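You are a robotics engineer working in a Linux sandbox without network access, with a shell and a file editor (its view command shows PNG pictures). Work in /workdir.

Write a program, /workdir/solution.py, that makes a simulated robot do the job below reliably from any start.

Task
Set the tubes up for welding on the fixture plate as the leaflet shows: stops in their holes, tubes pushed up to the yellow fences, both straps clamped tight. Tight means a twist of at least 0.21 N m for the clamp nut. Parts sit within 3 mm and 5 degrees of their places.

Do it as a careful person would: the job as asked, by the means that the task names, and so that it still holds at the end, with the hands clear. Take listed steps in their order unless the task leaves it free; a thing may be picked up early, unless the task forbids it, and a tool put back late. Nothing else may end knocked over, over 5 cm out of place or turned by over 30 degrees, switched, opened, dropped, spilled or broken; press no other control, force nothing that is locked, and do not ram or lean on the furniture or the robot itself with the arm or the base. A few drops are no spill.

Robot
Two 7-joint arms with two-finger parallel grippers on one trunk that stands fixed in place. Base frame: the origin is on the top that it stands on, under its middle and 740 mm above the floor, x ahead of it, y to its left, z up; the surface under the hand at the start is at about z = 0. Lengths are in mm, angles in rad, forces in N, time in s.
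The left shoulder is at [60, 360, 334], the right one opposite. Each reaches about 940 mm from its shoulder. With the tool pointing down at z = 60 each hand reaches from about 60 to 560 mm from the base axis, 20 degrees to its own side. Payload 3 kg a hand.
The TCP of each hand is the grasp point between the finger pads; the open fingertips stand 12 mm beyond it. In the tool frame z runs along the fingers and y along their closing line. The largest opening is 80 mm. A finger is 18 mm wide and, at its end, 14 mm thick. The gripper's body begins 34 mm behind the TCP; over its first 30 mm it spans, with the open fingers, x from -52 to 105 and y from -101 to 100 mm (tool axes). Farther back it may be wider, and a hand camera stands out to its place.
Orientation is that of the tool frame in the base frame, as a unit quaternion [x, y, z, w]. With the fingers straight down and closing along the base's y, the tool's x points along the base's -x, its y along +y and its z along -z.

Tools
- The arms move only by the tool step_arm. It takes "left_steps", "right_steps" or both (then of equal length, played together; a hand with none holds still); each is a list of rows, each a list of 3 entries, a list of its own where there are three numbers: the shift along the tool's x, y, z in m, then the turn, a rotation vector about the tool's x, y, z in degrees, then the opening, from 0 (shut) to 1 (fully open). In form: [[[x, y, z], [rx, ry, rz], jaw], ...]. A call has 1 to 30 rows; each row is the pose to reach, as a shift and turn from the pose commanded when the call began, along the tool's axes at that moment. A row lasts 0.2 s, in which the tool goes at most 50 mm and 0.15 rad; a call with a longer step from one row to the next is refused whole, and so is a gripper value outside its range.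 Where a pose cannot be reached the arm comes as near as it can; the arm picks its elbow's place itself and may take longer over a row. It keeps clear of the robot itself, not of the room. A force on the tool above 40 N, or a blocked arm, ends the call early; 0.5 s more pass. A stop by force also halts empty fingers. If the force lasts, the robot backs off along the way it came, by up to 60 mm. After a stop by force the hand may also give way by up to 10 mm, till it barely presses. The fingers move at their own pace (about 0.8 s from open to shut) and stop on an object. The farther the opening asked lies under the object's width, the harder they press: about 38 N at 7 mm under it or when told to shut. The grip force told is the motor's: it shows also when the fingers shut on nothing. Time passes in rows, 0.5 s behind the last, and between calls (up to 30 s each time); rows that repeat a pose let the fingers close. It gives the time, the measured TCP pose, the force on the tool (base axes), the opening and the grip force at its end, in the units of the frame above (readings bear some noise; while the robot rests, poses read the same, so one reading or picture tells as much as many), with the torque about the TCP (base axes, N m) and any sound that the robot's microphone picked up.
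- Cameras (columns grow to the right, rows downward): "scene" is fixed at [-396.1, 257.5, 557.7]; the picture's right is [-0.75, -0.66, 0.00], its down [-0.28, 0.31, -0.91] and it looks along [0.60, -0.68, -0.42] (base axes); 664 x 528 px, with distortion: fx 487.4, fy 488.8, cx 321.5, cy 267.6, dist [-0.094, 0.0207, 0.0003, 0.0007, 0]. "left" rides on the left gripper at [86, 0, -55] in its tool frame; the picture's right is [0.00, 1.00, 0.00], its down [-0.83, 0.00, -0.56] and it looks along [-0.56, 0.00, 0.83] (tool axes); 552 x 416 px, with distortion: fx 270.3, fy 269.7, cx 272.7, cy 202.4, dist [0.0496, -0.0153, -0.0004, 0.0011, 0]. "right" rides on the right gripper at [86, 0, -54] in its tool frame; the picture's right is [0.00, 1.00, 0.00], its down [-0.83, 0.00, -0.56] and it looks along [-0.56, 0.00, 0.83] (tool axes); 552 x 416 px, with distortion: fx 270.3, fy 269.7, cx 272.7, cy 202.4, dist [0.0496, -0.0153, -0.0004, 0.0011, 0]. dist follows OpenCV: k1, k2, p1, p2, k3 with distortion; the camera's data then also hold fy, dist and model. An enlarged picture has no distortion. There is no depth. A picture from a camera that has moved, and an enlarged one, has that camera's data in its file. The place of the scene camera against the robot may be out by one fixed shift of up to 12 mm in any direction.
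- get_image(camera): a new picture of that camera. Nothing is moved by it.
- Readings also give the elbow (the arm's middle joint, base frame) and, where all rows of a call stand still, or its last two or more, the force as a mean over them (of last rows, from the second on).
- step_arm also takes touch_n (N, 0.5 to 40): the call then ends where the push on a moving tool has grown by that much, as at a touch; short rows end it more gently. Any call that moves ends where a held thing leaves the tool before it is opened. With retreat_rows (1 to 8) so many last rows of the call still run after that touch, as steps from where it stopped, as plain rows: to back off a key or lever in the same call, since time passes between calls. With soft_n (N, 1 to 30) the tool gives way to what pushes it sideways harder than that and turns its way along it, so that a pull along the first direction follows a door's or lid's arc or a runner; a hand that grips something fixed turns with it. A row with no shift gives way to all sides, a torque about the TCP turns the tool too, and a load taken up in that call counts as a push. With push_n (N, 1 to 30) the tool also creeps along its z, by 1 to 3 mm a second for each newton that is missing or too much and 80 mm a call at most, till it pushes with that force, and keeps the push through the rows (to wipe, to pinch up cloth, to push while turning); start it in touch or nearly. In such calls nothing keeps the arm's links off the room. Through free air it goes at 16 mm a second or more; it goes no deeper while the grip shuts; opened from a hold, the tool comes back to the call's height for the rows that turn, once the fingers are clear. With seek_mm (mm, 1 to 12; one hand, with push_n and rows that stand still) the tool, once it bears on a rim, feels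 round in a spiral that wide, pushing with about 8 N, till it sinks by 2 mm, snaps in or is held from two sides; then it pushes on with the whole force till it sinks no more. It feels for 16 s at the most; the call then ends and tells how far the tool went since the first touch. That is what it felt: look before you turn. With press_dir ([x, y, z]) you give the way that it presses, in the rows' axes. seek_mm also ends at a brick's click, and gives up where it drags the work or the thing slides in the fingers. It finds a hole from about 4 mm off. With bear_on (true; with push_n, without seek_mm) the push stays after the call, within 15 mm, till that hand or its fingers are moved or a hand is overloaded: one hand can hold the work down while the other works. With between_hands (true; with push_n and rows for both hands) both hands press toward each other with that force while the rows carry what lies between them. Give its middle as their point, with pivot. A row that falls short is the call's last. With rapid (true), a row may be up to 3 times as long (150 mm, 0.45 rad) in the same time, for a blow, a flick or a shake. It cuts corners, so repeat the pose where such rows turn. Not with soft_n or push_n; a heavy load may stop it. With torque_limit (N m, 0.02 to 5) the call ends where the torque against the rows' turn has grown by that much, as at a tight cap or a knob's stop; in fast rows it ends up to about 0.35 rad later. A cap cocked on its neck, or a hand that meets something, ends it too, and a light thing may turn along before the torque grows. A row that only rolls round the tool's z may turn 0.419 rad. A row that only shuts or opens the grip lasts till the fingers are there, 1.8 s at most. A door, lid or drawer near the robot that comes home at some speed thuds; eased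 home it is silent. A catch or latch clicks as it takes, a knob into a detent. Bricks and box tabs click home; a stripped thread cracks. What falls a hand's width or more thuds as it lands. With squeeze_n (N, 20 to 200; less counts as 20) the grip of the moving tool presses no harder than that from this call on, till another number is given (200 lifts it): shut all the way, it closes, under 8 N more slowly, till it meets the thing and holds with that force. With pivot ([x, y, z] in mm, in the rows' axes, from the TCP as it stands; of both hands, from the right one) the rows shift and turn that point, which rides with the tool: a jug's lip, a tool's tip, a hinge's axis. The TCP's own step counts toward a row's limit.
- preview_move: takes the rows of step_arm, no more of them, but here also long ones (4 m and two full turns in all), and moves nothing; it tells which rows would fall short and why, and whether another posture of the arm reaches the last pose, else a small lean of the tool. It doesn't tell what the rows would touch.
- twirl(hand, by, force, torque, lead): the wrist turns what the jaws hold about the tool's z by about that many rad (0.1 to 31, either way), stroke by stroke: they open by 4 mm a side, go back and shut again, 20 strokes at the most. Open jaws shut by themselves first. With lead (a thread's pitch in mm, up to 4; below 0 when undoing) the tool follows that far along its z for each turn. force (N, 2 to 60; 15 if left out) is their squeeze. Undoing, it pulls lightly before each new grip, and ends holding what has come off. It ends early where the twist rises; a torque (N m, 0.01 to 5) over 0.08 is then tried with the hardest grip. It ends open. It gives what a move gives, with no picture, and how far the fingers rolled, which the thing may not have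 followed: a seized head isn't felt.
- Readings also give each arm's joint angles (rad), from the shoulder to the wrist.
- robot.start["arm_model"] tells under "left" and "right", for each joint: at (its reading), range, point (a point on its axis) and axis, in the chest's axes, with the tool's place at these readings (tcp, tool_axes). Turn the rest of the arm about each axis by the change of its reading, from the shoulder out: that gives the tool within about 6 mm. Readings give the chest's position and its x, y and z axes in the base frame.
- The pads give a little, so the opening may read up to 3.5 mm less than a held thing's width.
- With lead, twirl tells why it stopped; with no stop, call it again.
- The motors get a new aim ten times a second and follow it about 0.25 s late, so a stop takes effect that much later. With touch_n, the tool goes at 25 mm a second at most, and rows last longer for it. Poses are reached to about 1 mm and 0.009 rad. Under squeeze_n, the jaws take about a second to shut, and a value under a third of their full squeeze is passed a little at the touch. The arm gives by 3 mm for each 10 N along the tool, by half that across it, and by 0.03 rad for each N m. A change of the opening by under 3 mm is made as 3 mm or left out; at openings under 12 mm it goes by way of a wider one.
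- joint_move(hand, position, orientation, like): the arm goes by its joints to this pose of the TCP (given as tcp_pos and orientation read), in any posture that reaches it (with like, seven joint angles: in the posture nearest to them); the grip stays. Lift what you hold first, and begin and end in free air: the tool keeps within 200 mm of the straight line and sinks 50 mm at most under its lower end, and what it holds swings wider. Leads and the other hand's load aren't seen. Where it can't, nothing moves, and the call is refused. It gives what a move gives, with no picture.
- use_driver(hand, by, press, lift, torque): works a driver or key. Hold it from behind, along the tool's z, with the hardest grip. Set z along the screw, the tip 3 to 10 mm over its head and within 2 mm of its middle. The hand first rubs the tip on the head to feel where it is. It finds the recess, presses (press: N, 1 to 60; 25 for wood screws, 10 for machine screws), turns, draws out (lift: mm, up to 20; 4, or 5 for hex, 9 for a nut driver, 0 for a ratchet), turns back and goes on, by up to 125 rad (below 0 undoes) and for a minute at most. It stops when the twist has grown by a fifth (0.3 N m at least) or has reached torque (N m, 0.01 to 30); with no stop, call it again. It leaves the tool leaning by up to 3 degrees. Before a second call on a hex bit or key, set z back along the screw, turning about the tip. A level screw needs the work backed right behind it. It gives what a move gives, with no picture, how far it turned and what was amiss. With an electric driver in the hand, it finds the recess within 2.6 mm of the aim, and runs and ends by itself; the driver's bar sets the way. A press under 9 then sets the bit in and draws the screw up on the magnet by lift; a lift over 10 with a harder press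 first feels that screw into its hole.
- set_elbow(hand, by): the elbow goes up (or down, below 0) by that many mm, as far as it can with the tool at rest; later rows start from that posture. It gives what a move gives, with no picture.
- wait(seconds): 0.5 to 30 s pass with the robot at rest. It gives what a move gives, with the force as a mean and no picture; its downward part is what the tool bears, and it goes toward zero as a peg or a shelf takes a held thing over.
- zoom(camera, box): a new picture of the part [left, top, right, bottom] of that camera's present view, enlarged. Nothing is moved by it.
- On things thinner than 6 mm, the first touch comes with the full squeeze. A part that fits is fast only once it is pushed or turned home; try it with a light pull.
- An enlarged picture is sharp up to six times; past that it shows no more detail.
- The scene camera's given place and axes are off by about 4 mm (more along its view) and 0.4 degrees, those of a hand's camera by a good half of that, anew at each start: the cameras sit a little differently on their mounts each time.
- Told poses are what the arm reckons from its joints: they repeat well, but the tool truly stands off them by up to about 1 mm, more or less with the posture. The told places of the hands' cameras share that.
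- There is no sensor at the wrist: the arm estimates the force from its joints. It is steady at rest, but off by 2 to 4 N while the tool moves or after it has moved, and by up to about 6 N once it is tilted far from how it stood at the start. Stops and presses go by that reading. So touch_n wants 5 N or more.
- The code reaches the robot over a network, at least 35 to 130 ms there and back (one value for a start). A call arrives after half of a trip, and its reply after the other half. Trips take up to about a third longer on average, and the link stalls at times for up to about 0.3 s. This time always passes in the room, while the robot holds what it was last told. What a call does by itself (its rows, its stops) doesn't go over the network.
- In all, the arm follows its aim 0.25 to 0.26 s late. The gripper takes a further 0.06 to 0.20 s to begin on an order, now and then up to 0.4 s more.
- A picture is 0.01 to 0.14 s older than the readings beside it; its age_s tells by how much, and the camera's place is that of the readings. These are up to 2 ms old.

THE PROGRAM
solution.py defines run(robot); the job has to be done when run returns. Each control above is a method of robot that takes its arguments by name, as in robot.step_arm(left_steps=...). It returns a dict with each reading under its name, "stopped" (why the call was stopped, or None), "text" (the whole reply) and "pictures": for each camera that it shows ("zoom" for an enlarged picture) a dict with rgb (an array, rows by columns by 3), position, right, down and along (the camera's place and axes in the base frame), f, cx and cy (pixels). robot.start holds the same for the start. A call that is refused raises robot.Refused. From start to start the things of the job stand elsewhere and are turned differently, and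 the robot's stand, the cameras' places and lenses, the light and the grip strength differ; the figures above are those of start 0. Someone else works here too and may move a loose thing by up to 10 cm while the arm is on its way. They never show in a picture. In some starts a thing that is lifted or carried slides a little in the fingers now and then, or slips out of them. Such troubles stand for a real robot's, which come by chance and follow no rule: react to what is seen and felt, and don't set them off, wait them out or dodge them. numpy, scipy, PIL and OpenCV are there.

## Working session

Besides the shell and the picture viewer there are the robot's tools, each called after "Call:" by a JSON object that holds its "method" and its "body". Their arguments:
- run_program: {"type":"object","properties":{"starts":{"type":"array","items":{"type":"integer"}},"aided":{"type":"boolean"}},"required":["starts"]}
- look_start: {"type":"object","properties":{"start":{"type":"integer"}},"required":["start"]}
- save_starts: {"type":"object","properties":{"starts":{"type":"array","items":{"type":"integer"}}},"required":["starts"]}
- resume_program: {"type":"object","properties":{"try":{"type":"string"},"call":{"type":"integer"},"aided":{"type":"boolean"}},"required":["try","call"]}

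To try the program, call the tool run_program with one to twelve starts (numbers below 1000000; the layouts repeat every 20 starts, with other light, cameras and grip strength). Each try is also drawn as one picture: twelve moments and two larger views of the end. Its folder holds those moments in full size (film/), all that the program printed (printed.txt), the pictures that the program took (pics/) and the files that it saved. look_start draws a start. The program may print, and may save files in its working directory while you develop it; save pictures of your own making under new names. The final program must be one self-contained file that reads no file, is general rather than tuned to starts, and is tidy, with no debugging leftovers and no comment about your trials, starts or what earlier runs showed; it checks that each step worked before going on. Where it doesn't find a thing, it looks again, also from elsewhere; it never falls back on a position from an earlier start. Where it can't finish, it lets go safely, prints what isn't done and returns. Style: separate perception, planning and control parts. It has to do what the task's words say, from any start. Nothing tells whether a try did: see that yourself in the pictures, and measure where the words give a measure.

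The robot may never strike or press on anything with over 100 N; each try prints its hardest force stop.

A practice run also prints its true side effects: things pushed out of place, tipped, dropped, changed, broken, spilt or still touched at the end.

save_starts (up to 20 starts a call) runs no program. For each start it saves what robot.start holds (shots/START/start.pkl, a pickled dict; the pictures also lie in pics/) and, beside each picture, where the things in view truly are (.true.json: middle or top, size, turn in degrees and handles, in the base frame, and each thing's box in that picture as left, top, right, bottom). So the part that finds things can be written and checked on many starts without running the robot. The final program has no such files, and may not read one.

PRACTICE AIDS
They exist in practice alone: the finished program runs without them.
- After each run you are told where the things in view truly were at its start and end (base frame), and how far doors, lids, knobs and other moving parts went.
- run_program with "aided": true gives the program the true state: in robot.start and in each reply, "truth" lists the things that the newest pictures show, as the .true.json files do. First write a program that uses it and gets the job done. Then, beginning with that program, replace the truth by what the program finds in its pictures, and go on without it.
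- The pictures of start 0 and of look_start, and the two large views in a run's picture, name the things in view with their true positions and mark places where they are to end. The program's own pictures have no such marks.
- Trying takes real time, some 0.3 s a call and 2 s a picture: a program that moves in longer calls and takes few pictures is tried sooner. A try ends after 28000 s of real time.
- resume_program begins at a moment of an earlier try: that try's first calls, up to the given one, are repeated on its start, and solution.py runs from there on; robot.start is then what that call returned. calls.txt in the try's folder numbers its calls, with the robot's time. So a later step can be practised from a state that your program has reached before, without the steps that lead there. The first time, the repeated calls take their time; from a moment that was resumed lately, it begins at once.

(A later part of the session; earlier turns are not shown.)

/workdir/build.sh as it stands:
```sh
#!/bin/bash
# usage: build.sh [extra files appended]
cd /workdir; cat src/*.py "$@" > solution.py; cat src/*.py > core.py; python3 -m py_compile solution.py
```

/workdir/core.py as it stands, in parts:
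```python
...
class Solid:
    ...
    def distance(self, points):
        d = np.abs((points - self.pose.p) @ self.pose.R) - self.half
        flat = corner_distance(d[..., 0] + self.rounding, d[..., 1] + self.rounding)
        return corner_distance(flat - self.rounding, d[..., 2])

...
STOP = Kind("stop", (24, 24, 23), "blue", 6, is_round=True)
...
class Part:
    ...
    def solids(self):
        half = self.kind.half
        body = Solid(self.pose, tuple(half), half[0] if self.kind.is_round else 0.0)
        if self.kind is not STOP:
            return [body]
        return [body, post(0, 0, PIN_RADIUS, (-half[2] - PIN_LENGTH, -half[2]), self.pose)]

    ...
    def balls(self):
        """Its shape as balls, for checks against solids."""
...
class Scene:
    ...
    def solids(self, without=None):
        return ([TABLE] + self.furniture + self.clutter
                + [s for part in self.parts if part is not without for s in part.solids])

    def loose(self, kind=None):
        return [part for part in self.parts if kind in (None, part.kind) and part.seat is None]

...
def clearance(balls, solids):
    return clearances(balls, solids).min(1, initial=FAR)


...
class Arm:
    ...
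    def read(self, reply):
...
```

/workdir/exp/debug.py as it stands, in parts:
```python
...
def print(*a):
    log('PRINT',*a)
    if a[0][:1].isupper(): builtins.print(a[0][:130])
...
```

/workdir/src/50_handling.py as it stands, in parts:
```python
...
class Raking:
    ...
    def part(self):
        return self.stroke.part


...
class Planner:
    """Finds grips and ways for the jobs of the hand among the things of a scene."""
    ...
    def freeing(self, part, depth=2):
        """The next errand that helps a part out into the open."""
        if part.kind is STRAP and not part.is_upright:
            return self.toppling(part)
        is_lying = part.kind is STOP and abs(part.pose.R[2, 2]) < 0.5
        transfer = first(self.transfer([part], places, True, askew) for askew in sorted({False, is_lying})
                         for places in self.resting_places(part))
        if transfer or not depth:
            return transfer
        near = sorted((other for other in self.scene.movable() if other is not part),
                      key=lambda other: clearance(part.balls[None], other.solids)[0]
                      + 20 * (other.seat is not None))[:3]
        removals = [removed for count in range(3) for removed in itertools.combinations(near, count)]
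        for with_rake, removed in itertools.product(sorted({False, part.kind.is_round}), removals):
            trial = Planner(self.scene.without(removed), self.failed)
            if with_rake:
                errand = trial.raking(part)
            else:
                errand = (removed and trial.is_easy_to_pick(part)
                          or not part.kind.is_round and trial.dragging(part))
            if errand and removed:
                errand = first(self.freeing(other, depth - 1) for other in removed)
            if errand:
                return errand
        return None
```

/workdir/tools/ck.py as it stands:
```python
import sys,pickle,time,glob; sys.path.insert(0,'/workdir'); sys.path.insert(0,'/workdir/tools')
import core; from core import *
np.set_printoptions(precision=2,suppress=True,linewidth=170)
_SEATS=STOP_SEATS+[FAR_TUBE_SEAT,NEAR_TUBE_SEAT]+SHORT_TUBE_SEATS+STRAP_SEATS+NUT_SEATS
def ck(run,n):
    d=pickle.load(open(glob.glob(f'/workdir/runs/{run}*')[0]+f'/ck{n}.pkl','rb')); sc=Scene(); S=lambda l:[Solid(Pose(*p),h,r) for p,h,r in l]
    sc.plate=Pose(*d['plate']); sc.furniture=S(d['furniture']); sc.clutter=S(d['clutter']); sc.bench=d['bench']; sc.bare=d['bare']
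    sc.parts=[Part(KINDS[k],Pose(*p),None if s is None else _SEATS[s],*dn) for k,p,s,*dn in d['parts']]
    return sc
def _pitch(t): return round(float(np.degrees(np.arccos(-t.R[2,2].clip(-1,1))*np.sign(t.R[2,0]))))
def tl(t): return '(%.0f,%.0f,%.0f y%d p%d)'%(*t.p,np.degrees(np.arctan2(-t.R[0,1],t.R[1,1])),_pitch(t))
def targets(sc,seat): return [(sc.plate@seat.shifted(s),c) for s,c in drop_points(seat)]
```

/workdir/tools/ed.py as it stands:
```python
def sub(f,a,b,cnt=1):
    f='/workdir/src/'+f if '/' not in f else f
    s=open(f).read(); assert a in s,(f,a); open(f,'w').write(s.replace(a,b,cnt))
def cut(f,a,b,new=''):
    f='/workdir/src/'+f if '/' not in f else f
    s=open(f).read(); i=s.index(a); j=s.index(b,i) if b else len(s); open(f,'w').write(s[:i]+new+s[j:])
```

```bash
cd /workdir && export OMP_NUM_THREADS=1 && cat > /tmp/e5.py <<'EOF'
exec(open('tools/ed.py').read())
f='src/50_handling.py'
sub(f,"""                      key=lambda other: clearance(part.balls[None], other.solids)[0]
                      + 20 * (other.seat is not None))[:3]
        removals = [removed for count in range(3) for removed in itertools.combinations(near, count)]
""","""                      key=lambda other: other.solids[0].distance(part.balls[:, :3]).min()
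                      + 20 * (other.seat is not None))
        removals = [removed for count in range(4) for removed in itertools.combinations(near[:3], count)]
        removals.append(near[:5])
""")
EOF
python3 /tmp/e5.py && ./build.sh exp/debug.py && (timeout 560 python3 tools/mock.py -p 3 & timeout 560 python3 - <<'EOF'
import sys,time; sys.path.insert(0,'/workdir/tools')
from ck import *
for run,n in (('030_start48',2),('032_start57',17)):
    sc=ck(run,n)
    sc=sc[0] if isinstance(sc,tuple) else sc
    pl=Planner(sc); t=time.time()
    print([ (str(p),p.is_upright) for p in sc.loose()])
    for p in sc.loose(STOP):
        e=pl.freeing(p); print(run,p,type(e).__name__,e and e.part,'%.0fs'%(time.time()-t))
EOF
wait) | cut -c1-630
```

```text
3 OK 54s aside:stop; rake the stop at (169, -373) by [ -0. -78.   0.] (238,-342,64 y-180 p-5) c5.0; aside:strap; rake the stop at (81, -465) by [78.  0.  0.] (68,-555,64 y102 p-5) c8.5; aside:strap; shove o36 (300,-314,39 y180 p0) c1.8; aside:strap; drag:short 120
[('the stop at (439, -615)', np.False_), ('the strap at (473, -720)', np.True_), ('the strap at (412, -759)', np.True_), ('the nut at (311, -255)', np.True_), ('the nut at (450, -563)', np.True_)]
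030_start48 the stop at (439, -615) Transfer the stop at (439, -615) 8s
[('the stop at (134, -418)', np.False_), ('the stop at (186, -699)', np.False_), ('the stop at (369, -381)', np.False_), ('the stop at (358, -531)', np.False_), ('the long tube at (402, -462)', np.True_), ('the short tube at (515, -453)', np.True_), ('the short tube at (348, -416)', np.True_), ('the strap at (425, -701)', np.True_), ('the strap at (92, -650)', np.True_), ('the nut at (473, -583)', np.True_), ('the nut at (458, -534)', np.True_)]
032_start57 the stop at (134, -418) NoneType None 17s
032_start57 the stop at (186, -699) Transfer the stop at (186, -699) 19s
032_start57 the stop at (369, -381) Transfer the long tube at (402, -462) 35s
032_start57 the stop at (358, -531) Transfer the long tube at (402, -462) 54s
```

```bash
cd /workdir && export OMP_NUM_THREADS=1; (timeout 560 python3 tools/tp.py 3 21 24 26 28 30 > /tmp/a.txt 2>&1 & timeout 560 python3 tools/tp.py 33 35 36 38 39 > /tmp/b.txt 2>&1; wait); cat /tmp/a.txt /tmp/b.txt | cut -c1-220 | tail -60
```

```text
3 t 2 8 2 n 0.35 plate [-0.4 -0.2  0.2] wall 5.0 back -6 blk [-1.4  0.9] leaf [([-1, -136], 139), ([0, -3], 428)]  err 1.6 clutter []
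21 t 2 9 2 n 0.25 plate [0.6 0.2 0.1] wall 4.8 back -4 blk [0.9 2. ] leaf [([0, -113], 186), ([3, 1], 424)]  err 1.7 clutter []
24 t 2 9 2 n 0.17 plate [0.5 0.1 0.2] wall 5.2 back -4 blk [1.1 0.9] leaf [([-7, 693], 254), ([4, 1], 423)]  err 1.8 clutter []
26 t 2 9 2 n 0.41 plate [-0.3  1.  -0.2] wall 6.4 back -5 blk [-0.4  2.7] leaf [([-13, 695], 252), ([2, 3], 424)]  err 2.3 clutter []
28 t 2 9 2 n 0.28 plate [ 0.1  0.1 -0.1] wall 4.7 back -5 blk [-0.3  3. ] leaf [([3, 1], 423), ([-1, -81], 254)]  err 1.4 clutter []
30 t 2 9 2 n 0.36 plate [ 0.1 -0.  -0.1] wall 5.6 back -4 blk [0.1 2.3] leaf [([0, -114], 188), ([3, -2], 430)]  err 1.4 clutter []
33 t 2 9 2 n 0.36 plate [ 0.6 -0.1  0.2] wall 5.0 back -4 blk [0.3 1.7] leaf [([-1, -81], 254), ([3, 1], 424)]  err 1.9 clutter []
35 t 2 9 2 n 0.43 plate [-0.3  0.5  0. ] wall 4.3 back -5 blk [-0.6  2.1] leaf [([-2, -114], 186), ([2, 0], 424)]  err 1.5 clutter []
36 t 2 9 2 n 0.19 plate [-0.4 -0.1  0.1] wall 5.1 back -6 blk [-0.3  1.3] leaf [([2, 1], 422)]  err 1.0 clutter []
38 t 2 9 2 n 0.48 plate [-0.6  0.7  0.4] wall 6.0 back -6 blk [-0.7  2.1] leaf [([0, 1], 422), ([-3, -116], 186)]  err 1.9 clutter []
39 t 2 9 2 n 0.59 plate [-0.4  0.  -0.1] wall 4.3 back -5 blk [-0.5  2.6] leaf [([-1, -83], 254), ([2, 1], 424)]  err 1.9 clutter []
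```

Call:
{"method": "run_program", "body": {"starts": [63,59,78,77]}}

```text
start 63: the program ran to its end; ended at 1584 s after 891 calls; force stops 0; side effects: none; picture: runs/034_start63/film.png
truly, at the start (base frame, mm): long tube middle [443.0, 79.0, 13.0], turned -2.0 degrees; long tube middle [472.0, -50.0, 13.0], turned -7.0 degrees; short tube middle [158.0, -92.0, 13.0], turned -14.0 degrees; short tube middle [493.0, -260.0, 13.0], turned 69.0 degrees; short tube middle [370.0, -725.0, 13.0], turned -176.0 degrees; round stop middle [99.0, -710.0, 17.0], turned -94.0 degrees; round stop middle [450.0, -452.0, 17.0], turned 46.0 degrees; clamp strap middle [439.0, -554.0, 6.0], turned -91.0 degrees; clamp strap middle [411.0, -603.0, 6.0], turned -89.0 degrees; clamp nut middle [490.0, -681.0, 6.0], turned 6.0 degrees; clamp nut middle [506.0, -503.0, 6.0], turned 158.0 degrees; welding leaflet middle [645.0, -382.0, 133.0], turned -89.0 degrees; rubber glide middle [486.0, 144.0, 6.0], turned -90.0 degrees; rubber glide middle [414.0, 144.0, 6.0], turned -90.0 degrees; knurled foot middle [331.0, 144.0, 24.0], turned -90.0 degrees; rubber glide middle [486.0, 216.0, 6.0], turned -90.0 degrees
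truly, at the end (base frame, mm): long tube middle [443.0, 79.0, 13.0], turned -2.0 degrees; long tube middle [472.0, -50.0, 13.0], turned -7.0 degrees; short tube middle [158.0, -92.0, 13.0], turned -14.0 degrees; short tube middle [493.0, -259.0, 13.0], turned 69.0 degrees; short tube middle [370.0, -725.0, 13.0], turned -176.0 degrees; round stop middle [315.0, -315.0, 26.0], turned -130.0 degrees; round stop middle [315.0, -265.0, 26.0], turned 71.0 degrees; round stop middle [215.0, -215.0, 26.0], turned -4.0 degrees; round stop middle [169.0, -373.0, 17.0], turned 69.0 degrees; round stop middle [508.0, -288.0, 12.0], turned 159.0 degrees; round stop middle [315.0, -415.0, 26.0], turned 144.0 degrees; clamp strap middle [426.0, -578.0, 6.0], turned -88.0 degrees; clamp strap middle [115.0, -601.0, 6.0], turned 180.0 degrees; clamp nut middle [490.0, -681.0, 6.0], turned 6.0 degrees; clamp nut middle [506.0, -503.0, 6.0], turned 158.0 degrees; knurled foot middle [259.0, 144.0, 24.0], turned -90.0 degrees
Looking again: the stop is not in the fingers.
Looking again: the strap is not in the fingers.
Looking again: no stop can be gripped.
Looking again: the strap is not in the fingers.
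Looking again: the strap is not in the fingers.
Looking again: no stop can be gripped.
Looking again: no stop can be gripped.
Looking again: the strap is not in the fingers.
The job is not finished: the attempts with the stop have run out.
Not done: put in (stop), put in (stop), put in (long tube), push home (long tube), put in (long tube), push back (long tube), put

start 59: the program ran to its end; ended at 262 s after 151 calls; force stops 0; side effects: wf strap1 is still touched; picture: runs/034_start59/film.png
truly, at the start (base frame, mm): long tube middle [469.0, -81.0, 13.0], turned 0.0 degrees; long tube middle [231.0, -180.0, 13.0], turned -15.0 degrees; short tube middle [446.0, -225.0, 13.0], turned 8.0 degrees; short tube middle [394.0, -848.0, 13.0], turned 165.0 degrees; round stop middle [270.0, -661.0, 17.0], turned -70.0 degrees; round stop middle [137.0, -619.0, 17.0], turned -23.0 degrees; round stop middle [210.0, -877.0, 17.0], turned -74.0 degrees; round stop middle [143.0, -435.0, 12.0], turned 93.0 degrees; round stop middle [623.0, -782.0, 17.0], turned -128.0 degrees; round stop middle [137.0, -794.0, 17.0], turned -163.0 degrees; clamp strap middle [423.0, -688.0, 6.0], turned -95.0 degrees; clamp strap middle [462.0, -760.0, 6.0], turned -87.0 degrees; clamp nut middle [475.0, -449.0, 6.0], turned -176.0 degrees; clamp nut middle [458.0, -526.0, 6.0], turned 73.0 degrees; rubber glide middle [486.0, -6.0, 6.0], turned -90.0 degrees; stop block middle [260.0, -765.0, 9.0], turned -90.0 degrees
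truly, at the end (base frame, mm): long tube middle [469.0, -81.0, 13.0], turned 0.0 degrees; long tube middle [231.0, -180.0, 13.0], turned -15.0 degrees; short tube middle [293.0, -270.0, 13.0], turned 5.0 degrees; short tube middle [446.0, -225.0, 13.0], turned 8.0 degrees; short tube middle [394.0, -848.0, 13.0], turned 165.0 degrees; round stop middle [315.0, -415.0, 26.0], turned 4.0 degrees; round stop middle [136.0, -563.0, 12.0], turned -95.0 degrees; round stop middle [215.0, -565.0, 26.0], turned -44.0 degrees; clamp strap middle [423.0, -688.0, 6.0], turned -95.0 degrees; clamp strap middle [461.0, -760.0, 60.0], turned -87.0 degrees; clamp nut middle [475.0, -449.0, 6.0], turned -176.0 degrees; stop block middle [260.0, -765.0, 9.0], turned -90.0 degrees; welding leaflet middle [643.0, -481.0, 133.0], turned -88.0 degrees; upturned stool frame middle [335.0, 315.0, 60.0], turned -90.0 degrees; feet leaflet middle [629.0, 315.0, 133.0], turned -90.0 degrees
Looking again: the strap cannot be set down in this grip.
Once more: the strap cannot be set down in this grip.
Once more: the strap cannot be set down in this grip.
Once more: the strap cannot be set down in this grip.
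The job is not finished: the hand cannot get free.
Not done: put in (stop), put in (long tube), push home (long tube), put in (long tube), push back (long tube), put in (short tube)
The hand stays as it is: the strap cannot be set down in this grip.

start 78: the program ran to its end; ended at 928 s after 532 calls; force stops 0; side effects: none; picture: runs/034_start78/film.png
truly, at the start (base frame, mm): long tube middle [374.0, 4.0, 13.0], turned 1.0 degrees; long tube middle [294.0, -54.0, 13.0], turned 0.0 degrees; short tube middle [237.0, -153.0, 13.0], turned -157.0 degrees; short tube middle [423.0, -328.0, 13.0], turned -109.0 degrees; short tube middle [352.0, -716.0, 13.0], turned -1.0 degrees; round stop middle [411.0, -512.0, 17.0], turned -92.0 degrees; round stop middle [345.0, -581.0, 12.0], turned -1.0 degrees; round stop middle [90.0, -656.0, 17.0], turned -65.0 degrees; round stop middle [400.0, -557.0, 17.0], turned 22.0 degrees; round stop middle [369.0, -656.0, 17.0], turned -157.0 degrees; round stop middle [296.0, -595.0, 17.0], turned -54.0 degrees; clamp strap middle [443.0, -603.0, 6.0], turned 91.0 degrees; clamp strap middle [430.0, -761.0, 6.0], turned -89.0 degrees; clamp nut middle [438.0, -177.0, 6.0], turned 94.0 degrees; clamp nut middle [438.0, -438.0, 6.0], turned -103.0 degrees; welding leaflet middle [580.0, -356.0, 133.0], turned -93.0 degrees
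truly, at the end (base frame, mm): long tube middle [190.0, -365.0, 33.0], turned 91.0 degrees; long tube middle [340.0, -365.0, 33.0], turned 90.0 degrees; short tube middle [237.0, -153.0, 13.0], turned -157.0 degrees; short tube middle [423.0, -328.0, 13.0], turned -109.0 degrees; short tube middle [352.0, -716.0, 13.0], turned -1.0 degrees; round stop middle [265.0, -315.0, 26.0], turned -91.0 degrees; round stop middle [265.0, -515.0, 26.0], turned 130.0 degrees; round stop middle [265.0, -465.0, 26.0], turned 0.0 degrees; round stop middle [157.0, -289.0, 32.0], turned -70.0 degrees; clamp strap middle [443.0, -603.0, 6.0], turned 91.0 degrees; clamp strap middle [430.0, -761.0, 6.0], turned -89.0 degrees; clamp nut middle [438.0, -177.0, 6.0], turned 94.0 degrees; clamp nut middle [438.0, -438.0, 6.0], turned -103.0 degrees; knurled foot middle [281.0, 94.0, 24.0], turned -90.0 degrees; knurled foot middle [209.0, 94.0, 24.0], turned -90.0 degrees; knurled foot middle [281.0, 166.0, 24.0], turned -90.0 degrees
Planning anew: there is less room for the hand than it seemed.
Planning anew: the stop at (160, -462) is not down in its place.
Looking again: the long tube at (189, -365) does not go home.
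Looking again: the long tube at (189, -365) does not go home.
Looking again: the long tube at (189, -365) does not go home.
Looking again: the long tube at (189, -365) does not go home.
Looking again: the long tube at (189, -365) does not go home.
Looking again: the long tube at (190, -365) does not go home.
Looking again: the long tube at (189, -365) does not go home.
Looking again: the long tube at (189, -365) does not go home.
The job is not finished: the attempts with the stop have run out.
Not done: put in (stop), put in (stop), push home (long tube), push back (long tube), put in (short tube), put in (short tube), pu

start 77: the program ran to its end; ended at 1299 s after 664 calls; force stops 0; side effects: none; picture: runs/034_start77/film.png
truly, at the start (base frame, mm): long tube middle [347.0, -69.0, 13.0], turned -2.0 degrees; long tube middle [275.0, -159.0, 13.0], turned 0.0 degrees; short tube middle [476.0, -416.0, 13.0], turned -112.0 degrees; short tube middle [323.0, -248.0, 13.0], turned -47.0 degrees; short tube middle [424.0, -806.0, 13.0], turned -2.0 degrees; round stop middle [368.0, -875.0, 17.0], turned 176.0 degrees; round stop middle [471.0, -656.0, 17.0], turned -114.0 degrees; round stop middle [613.0, -806.0, 17.0], turned 143.0 degrees; round stop middle [225.0, -876.0, 17.0], turned 139.0 degrees; clamp strap middle [425.0, -700.0, 6.0], turned -90.0 degrees; clamp strap middle [420.0, -752.0, 6.0], turned -81.0 degrees; clamp nut middle [458.0, -534.0, 6.0], turned 93.0 degrees; clamp nut middle [473.0, -583.0, 6.0], turned -98.0 degrees; rubber glide middle [486.0, -6.0, 6.0], turned -90.0 degrees; rubber glide middle [486.0, 66.0, 6.0], turned -90.0 degrees; rubber glide middle [414.0, -6.0, 6.0], turned -90.0 degrees
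truly, at the end (base frame, mm): long tube middle [241.0, -465.0, 33.0], turned 90.0 degrees; long tube middle [390.0, -465.0, 33.0], turned 90.0 degrees; short tube middle [316.0, -440.0, 33.0], turned -180.0 degrees; short tube middle [316.0, -340.0, 33.0], turned 180.0 degrees; short tube middle [316.0, -590.0, 33.0], turned 0.0 degrees; round stop middle [315.0, -465.0, 26.0], turned -169.0 degrees; round stop middle [315.0, -415.0, 26.0], turned -99.0 degrees; round stop middle [215.0, -365.0, 26.0], turned 87.0 degrees; round stop middle [315.0, -565.0, 26.0], turned 158.0 degrees; round stop middle [315.0, -615.0, 26.0], turned -87.0 degrees; round stop middle [215.0, -565.0, 26.0], turned 19.0 degrees; clamp strap middle [316.0, -514.0, 51.0], turned 90.0 degrees; clamp strap middle [315.0, -364.0, 51.0], turned -90.0 degrees; clamp nut middle [315.0, -515.0, 63.0], turned -87.0 degrees; clamp nut middle [315.0, -365.0, 63.0], turned 168.0 degrees; stop block middle [260.0, -765.0, 9.0], turned -90.0 degrees
Looking again: the fingers met something beside the stop at (612, -806).
The tubes are set up and both straps are clamped.
```

```bash
cd /workdir; cat exp/debug.py; cat tools/lg.sh; wc -l runs/034_start*/log.txt; tail -60 runs/034_start59/log.txt | cut -c1-200
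```

```text
# ---- development only: logging to log.txt and saving of views ----
import pickle, time, builtins
np.set_printoptions(precision=2,suppress=True,linewidth=200)
_log=open('log.txt','w'); _J=[None]; _n=[0]
def log(*a):
    j=_J[0]; builtins.print('%4.0f'%(j.hand.reply.get('clock',0) if j else 0),*a,file=_log,flush=True)
def print(*a):
    log('PRINT',*a)
    if a[0][:1].isupper(): builtins.print(a[0][:130])
def _wrap(cls,name,before=None,after=None):
    f=getattr(cls,name) if cls else globals()[name]
    def g(*a,**k):
        if before: before(*a,**k)
        t=time.time(); r=f(*a,**k)
        if after: after(r,time.time()-t,*a,**k)
        return r
    setattr(cls,name,g) if cls else globals().__setitem__(name,g)
def _why(a): return re.sub(r'stopped |\(right hand\)|; the commanded pose.*|the force on the tool ','',a.reply['stopped'] or '')[:170]+' '.join(re.findall(r'[^\n]*out of reach[^\n]*',a.reply['text']))[:150]
def _pitch(t): return round(float(np.degrees(np.arccos(-t.R[2,2].clip(-1,1))*np.sign(t.R[2,0]))))
def _tool(t): return '(%.0f,%.0f,%.1f y%d p%d)'%(*t.p,np.degrees(np.arctan2(-t.R[0,1],t.R[1,1])),_pitch(t))
def _keep(v,dt,h,p):
    _n[0]+=1; v.n=_n[0]; d=dict(p); d.update(tool_p=h.pose.p,tool_R=h.pose.R,q=h.joints,opening=h.opening,mount=h.mount,wood=h.wood)
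    j=_J[0]; d['parts']=[(x.kind.name,x.pose.p,x.pose.R,x.seat is not None) for x in j.scene.parts]; d['plate']=j.scene.plate and (j.scene.plate.p,j.scene.plate.R)
    d['held']=h.held and (h.held.kind.name,h.held.pose.p,h.held.pose.R)
    pickle.dump(d,open('v%03d.pkl'%_n[0],'wb'))
_wrap(Job,'run',lambda j:_J.__setitem__(0,j)); _wrap(Hand,'view_of',after=_keep)
_wrap(Lookout,'take_stock',after=lambda r,dt,l,v:log('stock v%d'%_n[0],'%.0fs'%dt,[len(l.scene.loose(k)) for k in KINDS],'plate',l.scene.plate.p,'clutter',[c.pose.p.round().tolist() for c in l.scene.clutter if c.pose.p[1]<l.scene.plate.p[1]+330]))
_SEATS=STOP_SEATS+[FAR_TUBE_SEAT,NEAR_TUBE_SEAT]+SHORT_TUBE_SEATS+STRAP_SEATS+NUT_SEATS
def _dump(j):
    sc=j.scene; P=lambda p:(p.p,p.R); S=lambda l:[(P(s.pose),s.half,s.rounding) for s in l]
    return dict(plate=P(sc.plate),furniture=S(sc.furniture),clutter=S(sc.clutter),bench=sc.bench,bare=sc.bare,mount=j.hand.mount,wood=j.hand.wood,clock=j.hand.reply.get('clock'),
        parts=[(KINDS.index(p.kind),P(p.pose),p.seat and [s is p.seat for s in _SEATS].index(True),p.done) for p in sc.parts])
def _load(j,d):
    sc=j.scene; S=lambda l:[Solid(Pose(*p),h,r) for p,h,r in l]
    sc.plate=Pose(*d['plate']); sc.furniture=S(d['furniture']); sc.clutter=S(d['clutter']); sc.bench=d['bench']; sc.bare=d['bare']; j.hand.mount=d['mount']; j.hand.wood=d['wood']
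    sc.parts=[Part(KINDS[k],Pose(*p),None if s is None else _SEATS[s],*dn) for k,p,s,*dn in d['parts']]
_ck=[0]
def _checkpoint(j,k,s):
    _ck[0]+=1; log('== put_in',k.name,s.p,'ck%d'%_ck[0]); pickle.dump(_dump(j),open('ck%d.pkl'%_ck[0],'wb'))
_wrap(Job,'put_in',_checkpoint); _wrap(Job,'tighten',lambda j,k,s:log('== tighten'))
if 'CHECKPOINT' in globals():
    import base64
    Lookout.first_survey=lambda l:_load(_J[0],pickle.loads(base64.b64decode(CHECKPOINT)))
    rest_left_arm=lambda robot:None
_wrap(Job,'pick',lambda j,t:log('pick',t.part,'cost %.1f %.1f %.1f'%(t.grip.cost,t.pick.cost,t.place.cost),_tool(t.pick.tool),'->',_tool(t.place.tool),'open',t.pick.opening,t.place.opening),lambda r,dt,j,t:log('  picked w',j.hand.opening,'F',j.hand.force))
_wrap(None,'settle',after=lambda r,dt,p,v,s,*a:len(v)<3 and log('  settle v%d'%v[0].n,p.kind.name,'m %.2f s %.2f'%(r.match,r.seen),'d',r.part.pose.p-p.pose.p,'at',r.part.pose.p,'e %.2f'%r.ends))
_wrap(None,'fit_held',after=lambda r,dt,p,v:log('  held v%d'%v[0].n,'m %.2f s %.2f'%(r.match,r.seen),'d',(r.part.pose.p-p.pose.p)@v[0].tool.R,'deg',np.degrees(Rotation.from_matrix(r.part.pose.R@p.pose.R.T).as_rotvec()@v[0].tool.R),'e %.2f'%r.ends))
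_wrap(None,'plate_shift',after=lambda r,dt,v,s:log('  shift',r[:2]))
_wrap(Hand,'descend',after=lambda r,dt,h,w,*a,**k:log('  descend gap %.1f'%r,'off',(h.pose.p-w[-1].p)[:2],'cmd',h.commanded.p-w[-1].p,'deg %.2f'%np.degrees(np.linalg.norm(h.pose.twist_to(w[-1])[3:])),'F',h.force,_why(h)))
_wrap(Hand,'bear_down',after=lambda r,dt,h,*a,**k:log('  bear',r,k,h.pose.p,'F',h.force,_why(h)))
_wrap(Lookout,'inspect',after=lambda r,dt,l,p,*a:log('  inspect v%d'%_n[0],p.kind.name,l.scene.plate.inverse()(p.pose.p)-(p.seat.p if p.seat else 0),'deg %.2f'%np.degrees(wrap(p.pose.yaw-l.scene.plate.yaw,np.pi/2))))
_wrap(Job,"shove",lambda j,s,**b:log("shove",b,s.station.opening,s.part,s.target.p-s.part.pose.p,_tool(s.station.way[2]),'cost %.1f'%s.station.cost))
_wrap(Job,'rake',lambda j,r:log('rake',r.part,r.stroke.target.p-r.part.pose.p,_tool(r.stroke.station.way[2]),'cost %.1f'%r.stroke.cost))
_wrap(Job,'drag',lambda j,s:log('drag',s.part,s.target.p-s.part.pose.p,_tool(s.station.way[2]),'cost %.1f'%s.station.cost))
_wrap(Arm,'play',after=lambda r,dt,a,p,**k:((not r and 'push_n' not in k and 'torque_limit' not in k) or k.get('touch_n',0)>10) and log('  play',r,a.pose.p,'want',p[-1].p,'F',a.force,_why(a)))
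_wrap(Arm,'swing_to',after=lambda r,dt,a,q,*x:(not r or np.abs(a.joints-q).max()>0.2) and log('  swing',r,q,a.joints,a.reply['stopped']))
_wrap(Planner,'freeing',after=lambda r,dt,pl,p,*a:log('freeing',p,type(r).__name__,r and r.part,'%.0fs'%dt))
_wrap(Hand,'roll',after=lambda r,dt,h,c,a,*x,**k:'torque_limit' in k and (h.reply['stopped'] or abs(r-a)>0.1 or a<2) and log('  roll %.2f of %.2f'%(r,a),h.pose.p,'T',h.torque[2],k['torque_limit'],_why(h)[:50]))
_wrap(Job,'tighten',after=lambda r,dt,j,k,s:log('  tight',j.hand.pose.p,j.hand.joints))
_wrap(Lookout,'review_seats',after=lambda r,dt,l,v:log('  review v%d'%_n[0],r,' '.join('%s(%.1f,%.1f,%.1f)'%(p.kind.name[:2],*(l.scene.plate.inverse()(p.pose.p)-p.seat.p)[:2],np.degrees(l.scene.off_seat(p,p.seat)[2])) for p in l.scene.parts if p.seat and not p.kind.is_round)))
_wrap(Hand,'creep',after=lambda r,dt,h,p,d:log('  creep left %.2f'%((p-h.pose.p)@d),'cmd %.2f'%((p-h.commanded.p)@d),'F',h.force))
#!/bin/bash
# lg.sh RUN FROM TO : log lines between two times
awk -v a=${2:-0} -v b=${3:-99999} '$1>=a && $1<=b' /workdir/runs/$1*/log.txt | grep -v "  shift\|swing True" | cut -c1-${4:-170}
   64 runs/034_start59/log.txt
  455 runs/034_start63/log.txt
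  262 runs/034_start77/log.txt
  341 runs/034_start78/log.txt
 1122 total
  73   descend gap 0.5 off [0.08 0.08] cmd [0.12 0.02 0.22] deg 0.20 F [-2.1  0.8 -1.6] 
  76   picked w 22.3 F [-1.3  0.7 -1.3]
  86   held v14 m 0.70 s 0.58 d [-0.03  0.04  0.27] deg [-0.01 -0.    0.  ] e 0.60
  86   shift [0.32 0.02]
  91   descend gap 0.4 off [0.06 0.11] cmd [-0.06 -0.02  0.26] deg 0.55 F [-1.9 -0.2 -1.7] 
  94 == put_in stop [-150.  -200.    11.5] ck2
  94 pick the stop at (137, -795) cost 0.0 0.2 0.2 (137,-795,29.3 y-119 p0) -> (216,-565,37.8 y0 p0) open 40.0 40.0
 101   settle v15 stop m 0.96 s 1.00 d [ 0.35  0.6  -0.  ] at [ 137.84 -794.85   23.32] e 0.60
 106   descend gap -0.5 off [0.16 0.05] cmd [ 0.24  0.05 -0.08] deg 0.38 F [-0.7 -0.6 -1.3] 
 109   picked w 22.7 F [-1.7  1.9 -1.6]
 116   held v16 m 1.00 s 0.56 d [0.48 0.15 1.99] deg [-0.03  0.14  0.  ] e 0.60
 116   shift [-0.56  0.09]
 121   play False [ 216.2 -565.5   40.3] want [ 215.79 -565.32   39.18] F [-2.6 -0.7  0.2] in row 9 : changed by as much as was asked
 122   play True [ 216.4 -565.5   40.3] want [ 215.79 -565.32   39.18] F [-3.  -0.8  3.2] 
 122   descend gap 1.0 off [ 1.1  -0.14] cmd [ 0.5   0.04 -0.11] deg 0.06 F [-3.  -0.8  3.2] 
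 125 == put_in stop [-50.  -50.   11.5] ck3
 125 pick the stop at (137, -620) cost 0.0 0.2 0.2 (137,-620,29.3 y0 p0) -> (315,-415,37.8 y30 p0) open 40.0 40.0
 127   settle v17 stop m 0.96 s 1.00 d [ 0.33  0.28 -0.  ] at [ 137.49 -619.48   23.32] e 0.60
 132   descend gap -0.7 off [-0.39 -0.02] cmd [-0.51 -0.18 -0.38] deg 0.28 F [-0.4  0.6 -0.6] 
 135   picked w 22.7 F [-2.3  1.5 -0.4]
 140   held v18 m 1.00 s 0.56 d [ 0.43 -0.07  1.64] deg [0.02 0.18 0.  ] e 0.60
 140   shift [-0.12 -0.03]
 146   descend gap 1.0 off [1.22 0.62] cmd [ 0.38 -0.32  0.34] deg 0.45 F [0.9 3.4 1.1] 
 149 == put_in stop [ -50.  -100.    11.5] ck4
 149 pick the stop at (624, -782) cost 0.0 1.0 0.2 (624,-782,29.3 y59 p0) -> (315,-465,37.8 y30 p0) open 40.0 40.0
 157   settle v19 stop m 0.96 s 1.00 d [-0.33  0.33 -0.  ] at [ 623.99 -781.99   23.32] e 0.60
 162   descend gap -0.5 off [0.11 0.09] cmd [-0.21  0.11 -0.38] deg 0.28 F [-0.4 -0.9  1.1] 
 165   picked w 22.3 F [-2.6  0.2 -1.1]
 172   swing True [-1.08  0.36  0.89  2.37  2.75 -0.31 -3.44] [-1.2   0.42  1.1   2.42  2.42 -0.34 -3.08] None
 172   swing True [-1.08  0.36  0.89  2.37  2.75 -0.31 -3.44] [-1.2   0.42  1.1   2.42  2.42 -0.34 -3.08] None
 174   held v20 m 1.00 s 0.56 d [-0.09  0.05  0.34] deg [-0.01  0.   -0.  ] e 0.60
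 174   shift [-0.32  0.36]
 179   descend gap 0.5 off [ 0.28 -0.18] cmd [-0.08 -0.12  0.34] deg 0.43 F [-2.   0.3 -1.2] 
 182 == put_in stop [ -50.  -200.    11.5] ck5
 182 pick the stop at (211, -878) cost 2.3 0.4 0.2 (213,-869,32.1 y74 p53) -> (309,-572,40.6 y-134 p53) open 40.0 40.0
 191   settle v21 stop m 1.00 s 1.00 d [ 0.2   0.88 -0.  ] at [ 211.01 -876.88   23.32] e 0.60
 196   descend gap -0.1 off [-0.24  0.6 ] cmd [-0.16  0.5  -0.28] deg 0.13 F [-0.6  0.6  0.7] 
 199   picked w 22.0 F [-0.4 -0.2  0.8]
 205   held v22 m 0.86 s 0.50 d [-0.52  0.06  0.13] deg [0.   0.03 0.01] e 0.60
 205   shift [-0.28 -0.37]
 211   descend gap 0.0 off [-0.46  0.35] cmd [-0.34  0.25 -0.31] deg 0.25 F [ 0.2 -0.4 -0.4] 
 214 == put_in stop [ -50.  -250.    11.5] ck6
 214 freeing the stop at (136, -436) Raking the stop at (136, -436) 6s
 214 rake the stop at (136, -436) [  -0. -128.    0.] (231,-404,56.6 y-180 p-10) cost 10.3
 214 pick the strap at (463, -760) cost 0.0 0.5 0.5 (441,-761,17.2 y2 p-30) -> (441,-761,17.2 y2 p-30) open 38.0 38.0
 223   settle v23 strap m 0.97 s 0.86 d [-2. -0. -0.] at [ 460.57 -760.18    6.32] e 0.88
 228   descend gap 0.2 off [-0.39 -0.06] cmd [-0.31  0.26 -0.09] deg 0.22 F [ 0.7 -0.9  0.2] 
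 230   picked w 21.2 F [-0.1  0.6 -1.8]
 238   held v24 m 0.74 s 0.57 d [-9.34  0.07  2.86] deg [-0.08  0.07 -0.06] e 0.86
 243   descend gap 0.5 off [ 0.07 -0.43] cmd [ 0.43 -0.07 -0.21] deg 0.24 F [-2.7  0.2  1.5] 
 253   play True [ 240.1 -531.9   58.4] want [ 240.33 -531.77   58.48] F [-2.78  0.16 -0.43] 
 262   held v25 m 0.30 s 0.51 d [0.37 0.02 0.64] deg [-0.02  0.39 -0.01] e 0.00
 262   shift [0. 0.]
 262 PRINT Looking again: the strap cannot be set down in this grip.
 262 PRINT Once more: the strap cannot be set down in this grip.
 262 PRINT Once more: the strap cannot be set down in this grip.
 262 PRINT Once more: the strap cannot be set down in this grip.
 262 PRINT The job is not finished: the hand cannot get free.
 262 PRINT Not done: put in (stop), put in (long tube), push home (long tube), put in (long tube), push back (long tube), put in (short tube), put in (short tube), put in (short tube), look over (long
 262 PRINT The hand stays as it is: the strap cannot be set down in this grip.
```

```bash
cd /workdir && tools/lg.sh 034_start63 150 760 190 | grep -v "settle v.*stop m\|descend gap -\?[01]\.\|picked w 2[23]\|held v.* m 1.00" | head -120
```

```text
 165   held v23 m 0.60 s 0.58 d [-0.02  0.14  0.11] deg [-0.03  0.03  0.01] e 0.60
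 174 == put_in stop [-50.  -50.   11.5] ck4
 174 pick the stop at (99, -712) cost 1.0 0.5 0.3 (99,-711,28.6 y-89 p-25) -> (315,-267,37.1 y75 p-25) open 40.0 40.0
 204   held v25 m 0.91 s 0.61 d [ 0.24 -0.14  0.33] deg [ 0.04 -0.01 -0.02] e 0.60
 213 == put_in stop [ -50.  -100.    11.5] ck5
 213 freeing the stop at (215, -416) Transfer the stop at (215, -416) 1s
 213 freeing the stop at (169, -374) Transfer the stop at (215, -416) 16s
 213 pick the stop at (215, -416) cost 0.6 0.4 0.3 (216,-416,37.3 y120 p-15) -> (235,0,28.8 y0 p-15) open 40.0 40.0
 246   held v27 m 0.97 s 0.56 d [-0.1 -0.1 -0. ] deg [ 0.02  0.   -0.01] e 0.60
 253 pick the stop at (235, -0) cost 0.0 0.2 0.2 (235,-0,28.9 y0 p0) -> (315,-316,37.4 y30 p0) open 40.0 40.0
 276   play False [ 314.9 -315.3   37.7] want [ 314.7  -315.49   37.22] F [0.  3.5 2.7] in row 8 : changed by as much as was asked
 277   play True [ 314.9 -315.3   37.8] want [ 314.7  -315.49   37.22] F [0.  3.1 2.8] 
 280 == put_in stop [-150.  -200.    11.5] ck6
 280 freeing the stop at (169, -373) Raking the stop at (169, -373) 3s
 280 rake the stop at (169, -373) [ -0. -78.   0.] (238,-342,64.2 y-180 p-5) cost 5.1
 280 pick the strap at (411, -605) cost 0.0 0.9 0.9 (433,-604,16.8 y-178 p-30) -> (433,-604,16.8 y-178 p-30) open 32.0 32.0
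 293   settle v30 strap m 1.00 s 1.00 d [-0.72  1.27 -0.  ] at [ 410.53 -603.37    5.91] e 1.00
 300   picked w 21.7 F [ 0.5  4.6 -0.6]
 312   swing False [-1.4  -0.16  1.36  2.84 -2.78 -0.45 -0.39] [-1.41 -0.17  1.35  2.84 -2.75 -0.46 -0.42] stopped (right hand): the held thing left the tool; the commanded pose is now the m
 312 PRINT Looking again: the strap is not in the fingers.
 339   review v36 True 
 339 stock v36 13s [3, 2, 3, 2, 2] plate [ 365.09 -215.55   19.91] clutter []
 339 == put_in stop [-150.  -200.    11.5] ck7
 339 freeing the strap at (262, -339) Transfer the strap at (262, -339) 0s
 339 pick the strap at (262, -339) cost 0.0 0.2 0.2 (262,-339,33.9 y172 p0) -> (116,-600,13.9 y90 p0) open 38.0 38.0
 360   settle v37 strap m 0.96 s 1.00 d [-0.81  0.46 -0.  ] at [ 261.04 -338.35   25.91] e 1.00
 368   picked w 21.6 F [ 1.1  3.1 -0.5]
 373   held v38 m 0.96 s 0.67 d [-0.51 -0.07  0.59] deg [-0.01 -0.09 -0.12] e 0.78
 381 freeing the strap at (439, -556) Transfer the strap at (439, -556) 0s
 381 freeing the stop at (81, -465) Transfer the strap at (439, -556) 4s
 381 pick the strap at (439, -556) cost 0.0 0.2 0.2 (439,-556,13.9 y0 p0) -> (428,-576,13.9 y0 p0) open 38.0 38.0
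 390   settle v39 strap m 1.00 s 1.00 d [ 0.16  1.23 -0.  ] at [ 439.59 -554.55    5.91] e 1.00
 398   picked w 21.6 F [ 0.6  1.6 -0.4]
 406 freeing the strap at (115, -600) Transfer the strap at (115, -600) 0s
 406 freeing the stop at (81, -465) Transfer the strap at (115, -600) 4s
 406 pick the strap at (115, -600) cost 0.0 0.2 0.2 (115,-600,13.9 y89 p0) -> (116,-600,13.9 y90 p0) open 38.0 38.0
 416   settle v41 strap m 0.97 s 1.00 d [-0.03 -0.54 -0.  ] at [ 115.19 -600.24    5.91] e 1.00
 424   picked w 21.6 F [ 0.2  1.3 -1. ]
 425   held v42 m 0.98 s 0.67 d [-0.39 -0.08  0.92] deg [-0.01 -0.14  0.14] e 0.70
 433 freeing the strap at (428, -576) Transfer the strap at (428, -576) 0s
 433 freeing the stop at (81, -465) Transfer the strap at (428, -576) 4s
 433 pick the strap at (428, -576) cost 0.0 0.2 0.2 (428,-576,13.9 y0 p0) -> (428,-576,13.9 y0 p0) open 38.0 38.0
 443   settle v43 strap m 1.00 s 1.00 d [-0.29  0.04 -0.  ] at [ 427.79 -576.2     5.91] e 1.00
 451   picked w 21.6 F [-0.3  3.3 -1.4]
 459 freeing the strap at (116, -600) Transfer the strap at (116, -600) 0s
 459 freeing the stop at (81, -465) Transfer the strap at (116, -600) 4s
 459 pick the strap at (116, -600) cost 0.0 0.2 0.2 (116,-600,13.9 y90 p0) -> (116,-600,13.9 y90 p0) open 38.0 38.0
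 469   settle v45 strap m 0.92 s 1.00 d [ 0.36 -0.72 -0.  ] at [ 116.13 -600.69    5.91] e 0.95
 477   picked w 21.6 F [-1.1  3.1 -0.2]
 478   held v46 m 0.96 s 0.67 d [-0.31 -0.23  0.69] deg [-0.02 -0.09  0.07] e 0.70
 485 freeing the strap at (429, -576) Transfer the strap at (429, -576) 0s
 485 freeing the stop at (81, -465) Transfer the strap at (429, -576) 4s
 485 pick the strap at (429, -576) cost 0.0 0.2 0.2 (429,-576,13.9 y0 p0) -> (428,-576,13.9 y0 p0) open 38.0 38.0
 495   settle v47 strap m 1.00 s 1.00 d [ 0.03 -1.24 -0.  ] at [ 428.65 -577.58    5.91] e 1.00
 503   picked w 21.6 F [-0.4  2.6 -1.6]
 504   held v48 m 0.95 s 0.76 d [-0.08 -0.2  -0.44] deg [-0.02 -0.13 -0.16] e 0.84
 512 freeing the strap at (114, -601) Transfer the strap at (114, -601) 0s
 512 freeing the stop at (81, -465) Transfer the strap at (114, -601) 4s
 512 pick the strap at (114, -601) cost 0.0 0.3 0.2 (114,-601,13.9 y89 p0) -> (116,-600,13.9 y90 p0) open 38.0 38.0
 521   settle v49 strap m 0.97 s 1.00 d [-0.04  0.32 -0.  ] at [ 114.39 -601.07    5.91] e 1.00
 529   picked w 21.6 F [-0.4  2.2 -0.4]
 530   held v50 m 0.98 s 0.67 d [-0.44 -0.11  0.85] deg [-0.02 -0.1   0.01] e 0.77
 538 freeing the strap at (428, -576) Transfer the strap at (428, -576) 0s
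 538 freeing the stop at (81, -465) Transfer the strap at (428, -576) 4s
 538 pick the strap at (428, -576) cost 0.0 0.2 0.2 (428,-576,13.9 y0 p0) -> (428,-576,13.9 y0 p0) open 38.0 38.0
 548   settle v51 strap m 1.00 s 1.00 d [ 0.18 -0.24 -0.  ] at [ 428.11 -576.25    5.91] e 1.00
 556   picked w 21.6 F [ 0.3  1.4 -0.1]
 564 freeing the strap at (115, -600) Transfer the strap at (115, -600) 0s
 564 freeing the stop at (81, -465) Transfer the strap at (115, -600) 4s
 564 pick the strap at (115, -600) cost 0.0 0.2 0.2 (115,-600,13.9 y89 p0) -> (116,-600,13.9 y90 p0) open 38.0 38.0
 573   settle v53 strap m 0.92 s 1.00 d [ 0.15 -0.84 -0.  ] at [ 115.65 -600.78    5.91] e 1.00
 581   picked w 21.6 F [0.5 3.3 0.1]
 581   held v54 m 0.93 s 0.76 d [-0.19 -0.36  1.02] deg [-0.04 -0.11 -0.02] e 0.66
 589 PRINT Looking again: no stop can be gripped.
 613   review v60 True 
 613 stock v60 11s [3, 2, 3, 2, 2] plate [ 365.09 -215.55   19.91] clutter [[-41.0, -126.0, 62.0], [-35.0, -614.0, 62.0]]
 613 == put_in stop [-150.  -200.    11.5] ck8
 613 freeing the strap at (115, -603) Transfer the strap at (115, -603) 0s
 613 freeing the stop at (169, -374) Transfer the strap at (115, -603) 3s
 613 pick the strap at (115, -603) cost 0.0 0.3 0.4 (115,-603,13.9 y89 p0) -> (140,-600,13.9 y90 p0) open 38.0 38.0
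 636   settle v61 strap m 0.92 s 1.00 d [-0.    1.48 -0.  ] at [ 115.37 -601.66    5.91] e 1.00
 644   picked w 21.6 F [-0.2  2.6  0.9]
 645   held v62 m 0.57 s 0.76 d [-0.42  0.    0.83] deg [-0.01 -0.21  0.01] e 0.43
 652 freeing the strap at (428, -577) Transfer the strap at (428, -577) 0s
 652 freeing the stop at (169, -374) Transfer the strap at (428, -577) 3s
 652 pick the strap at (428, -577) cost 0.0 0.2 0.2 (428,-577,13.9 y0 p0) -> (428,-576,13.9 y0 p0) open 38.0 38.0
 661   settle v63 strap m 1.00 s 1.00 d [-0.15  1.34 -0.  ] at [ 427.92 -576.08    5.91] e 1.00
 668   picked w 21.6 F [-0.9  3.3 -1.4]
 677 freeing the strap at (140, -600) Transfer the strap at (140, -600) 0s
 677 freeing the stop at (169, -374) Transfer the strap at (140, -600) 4s
 677 pick the strap at (140, -600) cost 0.0 0.4 0.4 (140,-600,13.9 y89 p0) -> (140,-600,13.9 y90 p0) open 38.0 38.0
 686   settle v65 strap m 0.63 s 1.00 d [-0.04 -0.67 -0.  ] at [ 140.18 -600.74    5.91] e 0.62
 694   picked w 21.6 F [1.5 2.  0.2]
 695   held v66 m 0.65 s 0.67 d [-0.39  0.08  0.89] deg [ 0.   -0.19  0.01] e 0.67
 702 freeing the strap at (428, -576) Transfer the strap at (428, -576) 0s
 702 freeing the stop at (169, -374) Transfer the strap at (428, -576) 3s
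 702 pick the strap at (428, -576) cost 0.0 0.2 0.2 (428,-576,13.9 y0 p0) -> (428,-576,13.9 y0 p0) open 38.0 38.0
 711   settle v67 strap m 1.00 s 1.00 d [ 0.07 -0.08 -0.  ] at [ 428.33 -576.06    5.91] e 1.00
 719   picked w 21.6 F [-0.7  2.8 -0.9]
 719   held v68 m 0.98 s 0.76 d [ 0.05 -0.02  0.3 ] deg [-0.01 -0.17 -0.01] e 0.95
 727 freeing the strap at (139, -600) Transfer the strap at (139, -600) 0s
 727 freeing the stop at (169, -374) Transfer the strap at (139, -600) 3s
 727 pick the strap at (139, -600) cost 0.0 0.4 0.4 (139,-600,13.9 y89 p0) -> (140,-600,13.9 y90 p0) open 38.0 38.0
 736   settle v69 strap m 0.66 s 1.00 d [ 0.01 -0.41 -0.  ] at [ 139.44 -600.88    5.91] e 0.62
 743   play False [ 140.3 -600.3   54.8] want [ 139.79 -600.75   68.91] F [-1.3  3.4  0. ] in row 4 : the held thing left the tool
 743 PRINT Looking again: the strap is not in the fingers.
```

```bash
cd /workdir && export OMP_NUM_THREADS=1 && python3 tools/dv.py 034_start59 24 25 && cat tools/dv.py | head -30
```

```text
import sys; sys.path.insert(0,'/workdir/tools')
from tp import *
KN={k.name:k for k in KINDS}
def getv(run,n):
    d=pickle.load(open(glob.glob(f'/workdir/runs/{run}*')[0]+'/v%03d.pkl'%n,'rb'))
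    v=View(d,Pose(d['tool_p'],d['tool_R']),d['opening'],d['wood'],d['mount']); v.d=d
    v.parts=[Part(KN[k],Pose(p,R),s or None) for k,p,R,s in d['parts']]
    v.plate=d['plate'] and Pose(*d['plate'])
    v.held=d['held'] and Part(KN[d['held'][0]],v.tool@Pose(*d['held'][1:]))
    return v
def big(v,parts,k=2):
    im=cv2.resize(v.rgb[:,:,::-1].clip(0,255).astype(np.uint8),None,fx=k,fy=k,interpolation=cv2.INTER_CUBIC)
    m=cv2.resize(v.open,None,fx=k,fy=k); im[(m>0.2)&(m<0.8)]=(255,0,255)
    for p,c in parts:
        for u in (v.project(part_edges(p,v.eye).points)+0.5)*k-0.5: cv2.circle(im,(int(u[0]+.5),int(u[1]+.5)),1,c,-1)
    return im
if __name__=='__main__':
    ims=[]
    for n in sys.argv[2:]:
        v=getv(sys.argv[1],int(n)); ims.append(cv2.resize(big(v,[(p,(0,255,0)) for p in v.parts]+([(v.held,(0,255,255))] if v.held else []),k=1 if len(sys.argv)>4 else 2),(552,416) if len(sys.argv)>4 else (828,624),interpolation=cv2.INTER_AREA))
    w=3 if len(ims)>4 else 2
    ims+=[ims[0]*0]*(-len(ims)%w)
    cv2.imwrite('/workdir/v/t.png',np.vstack([np.hstack(ims[i:i+w]) for i in range(0,len(ims),w)]))
```

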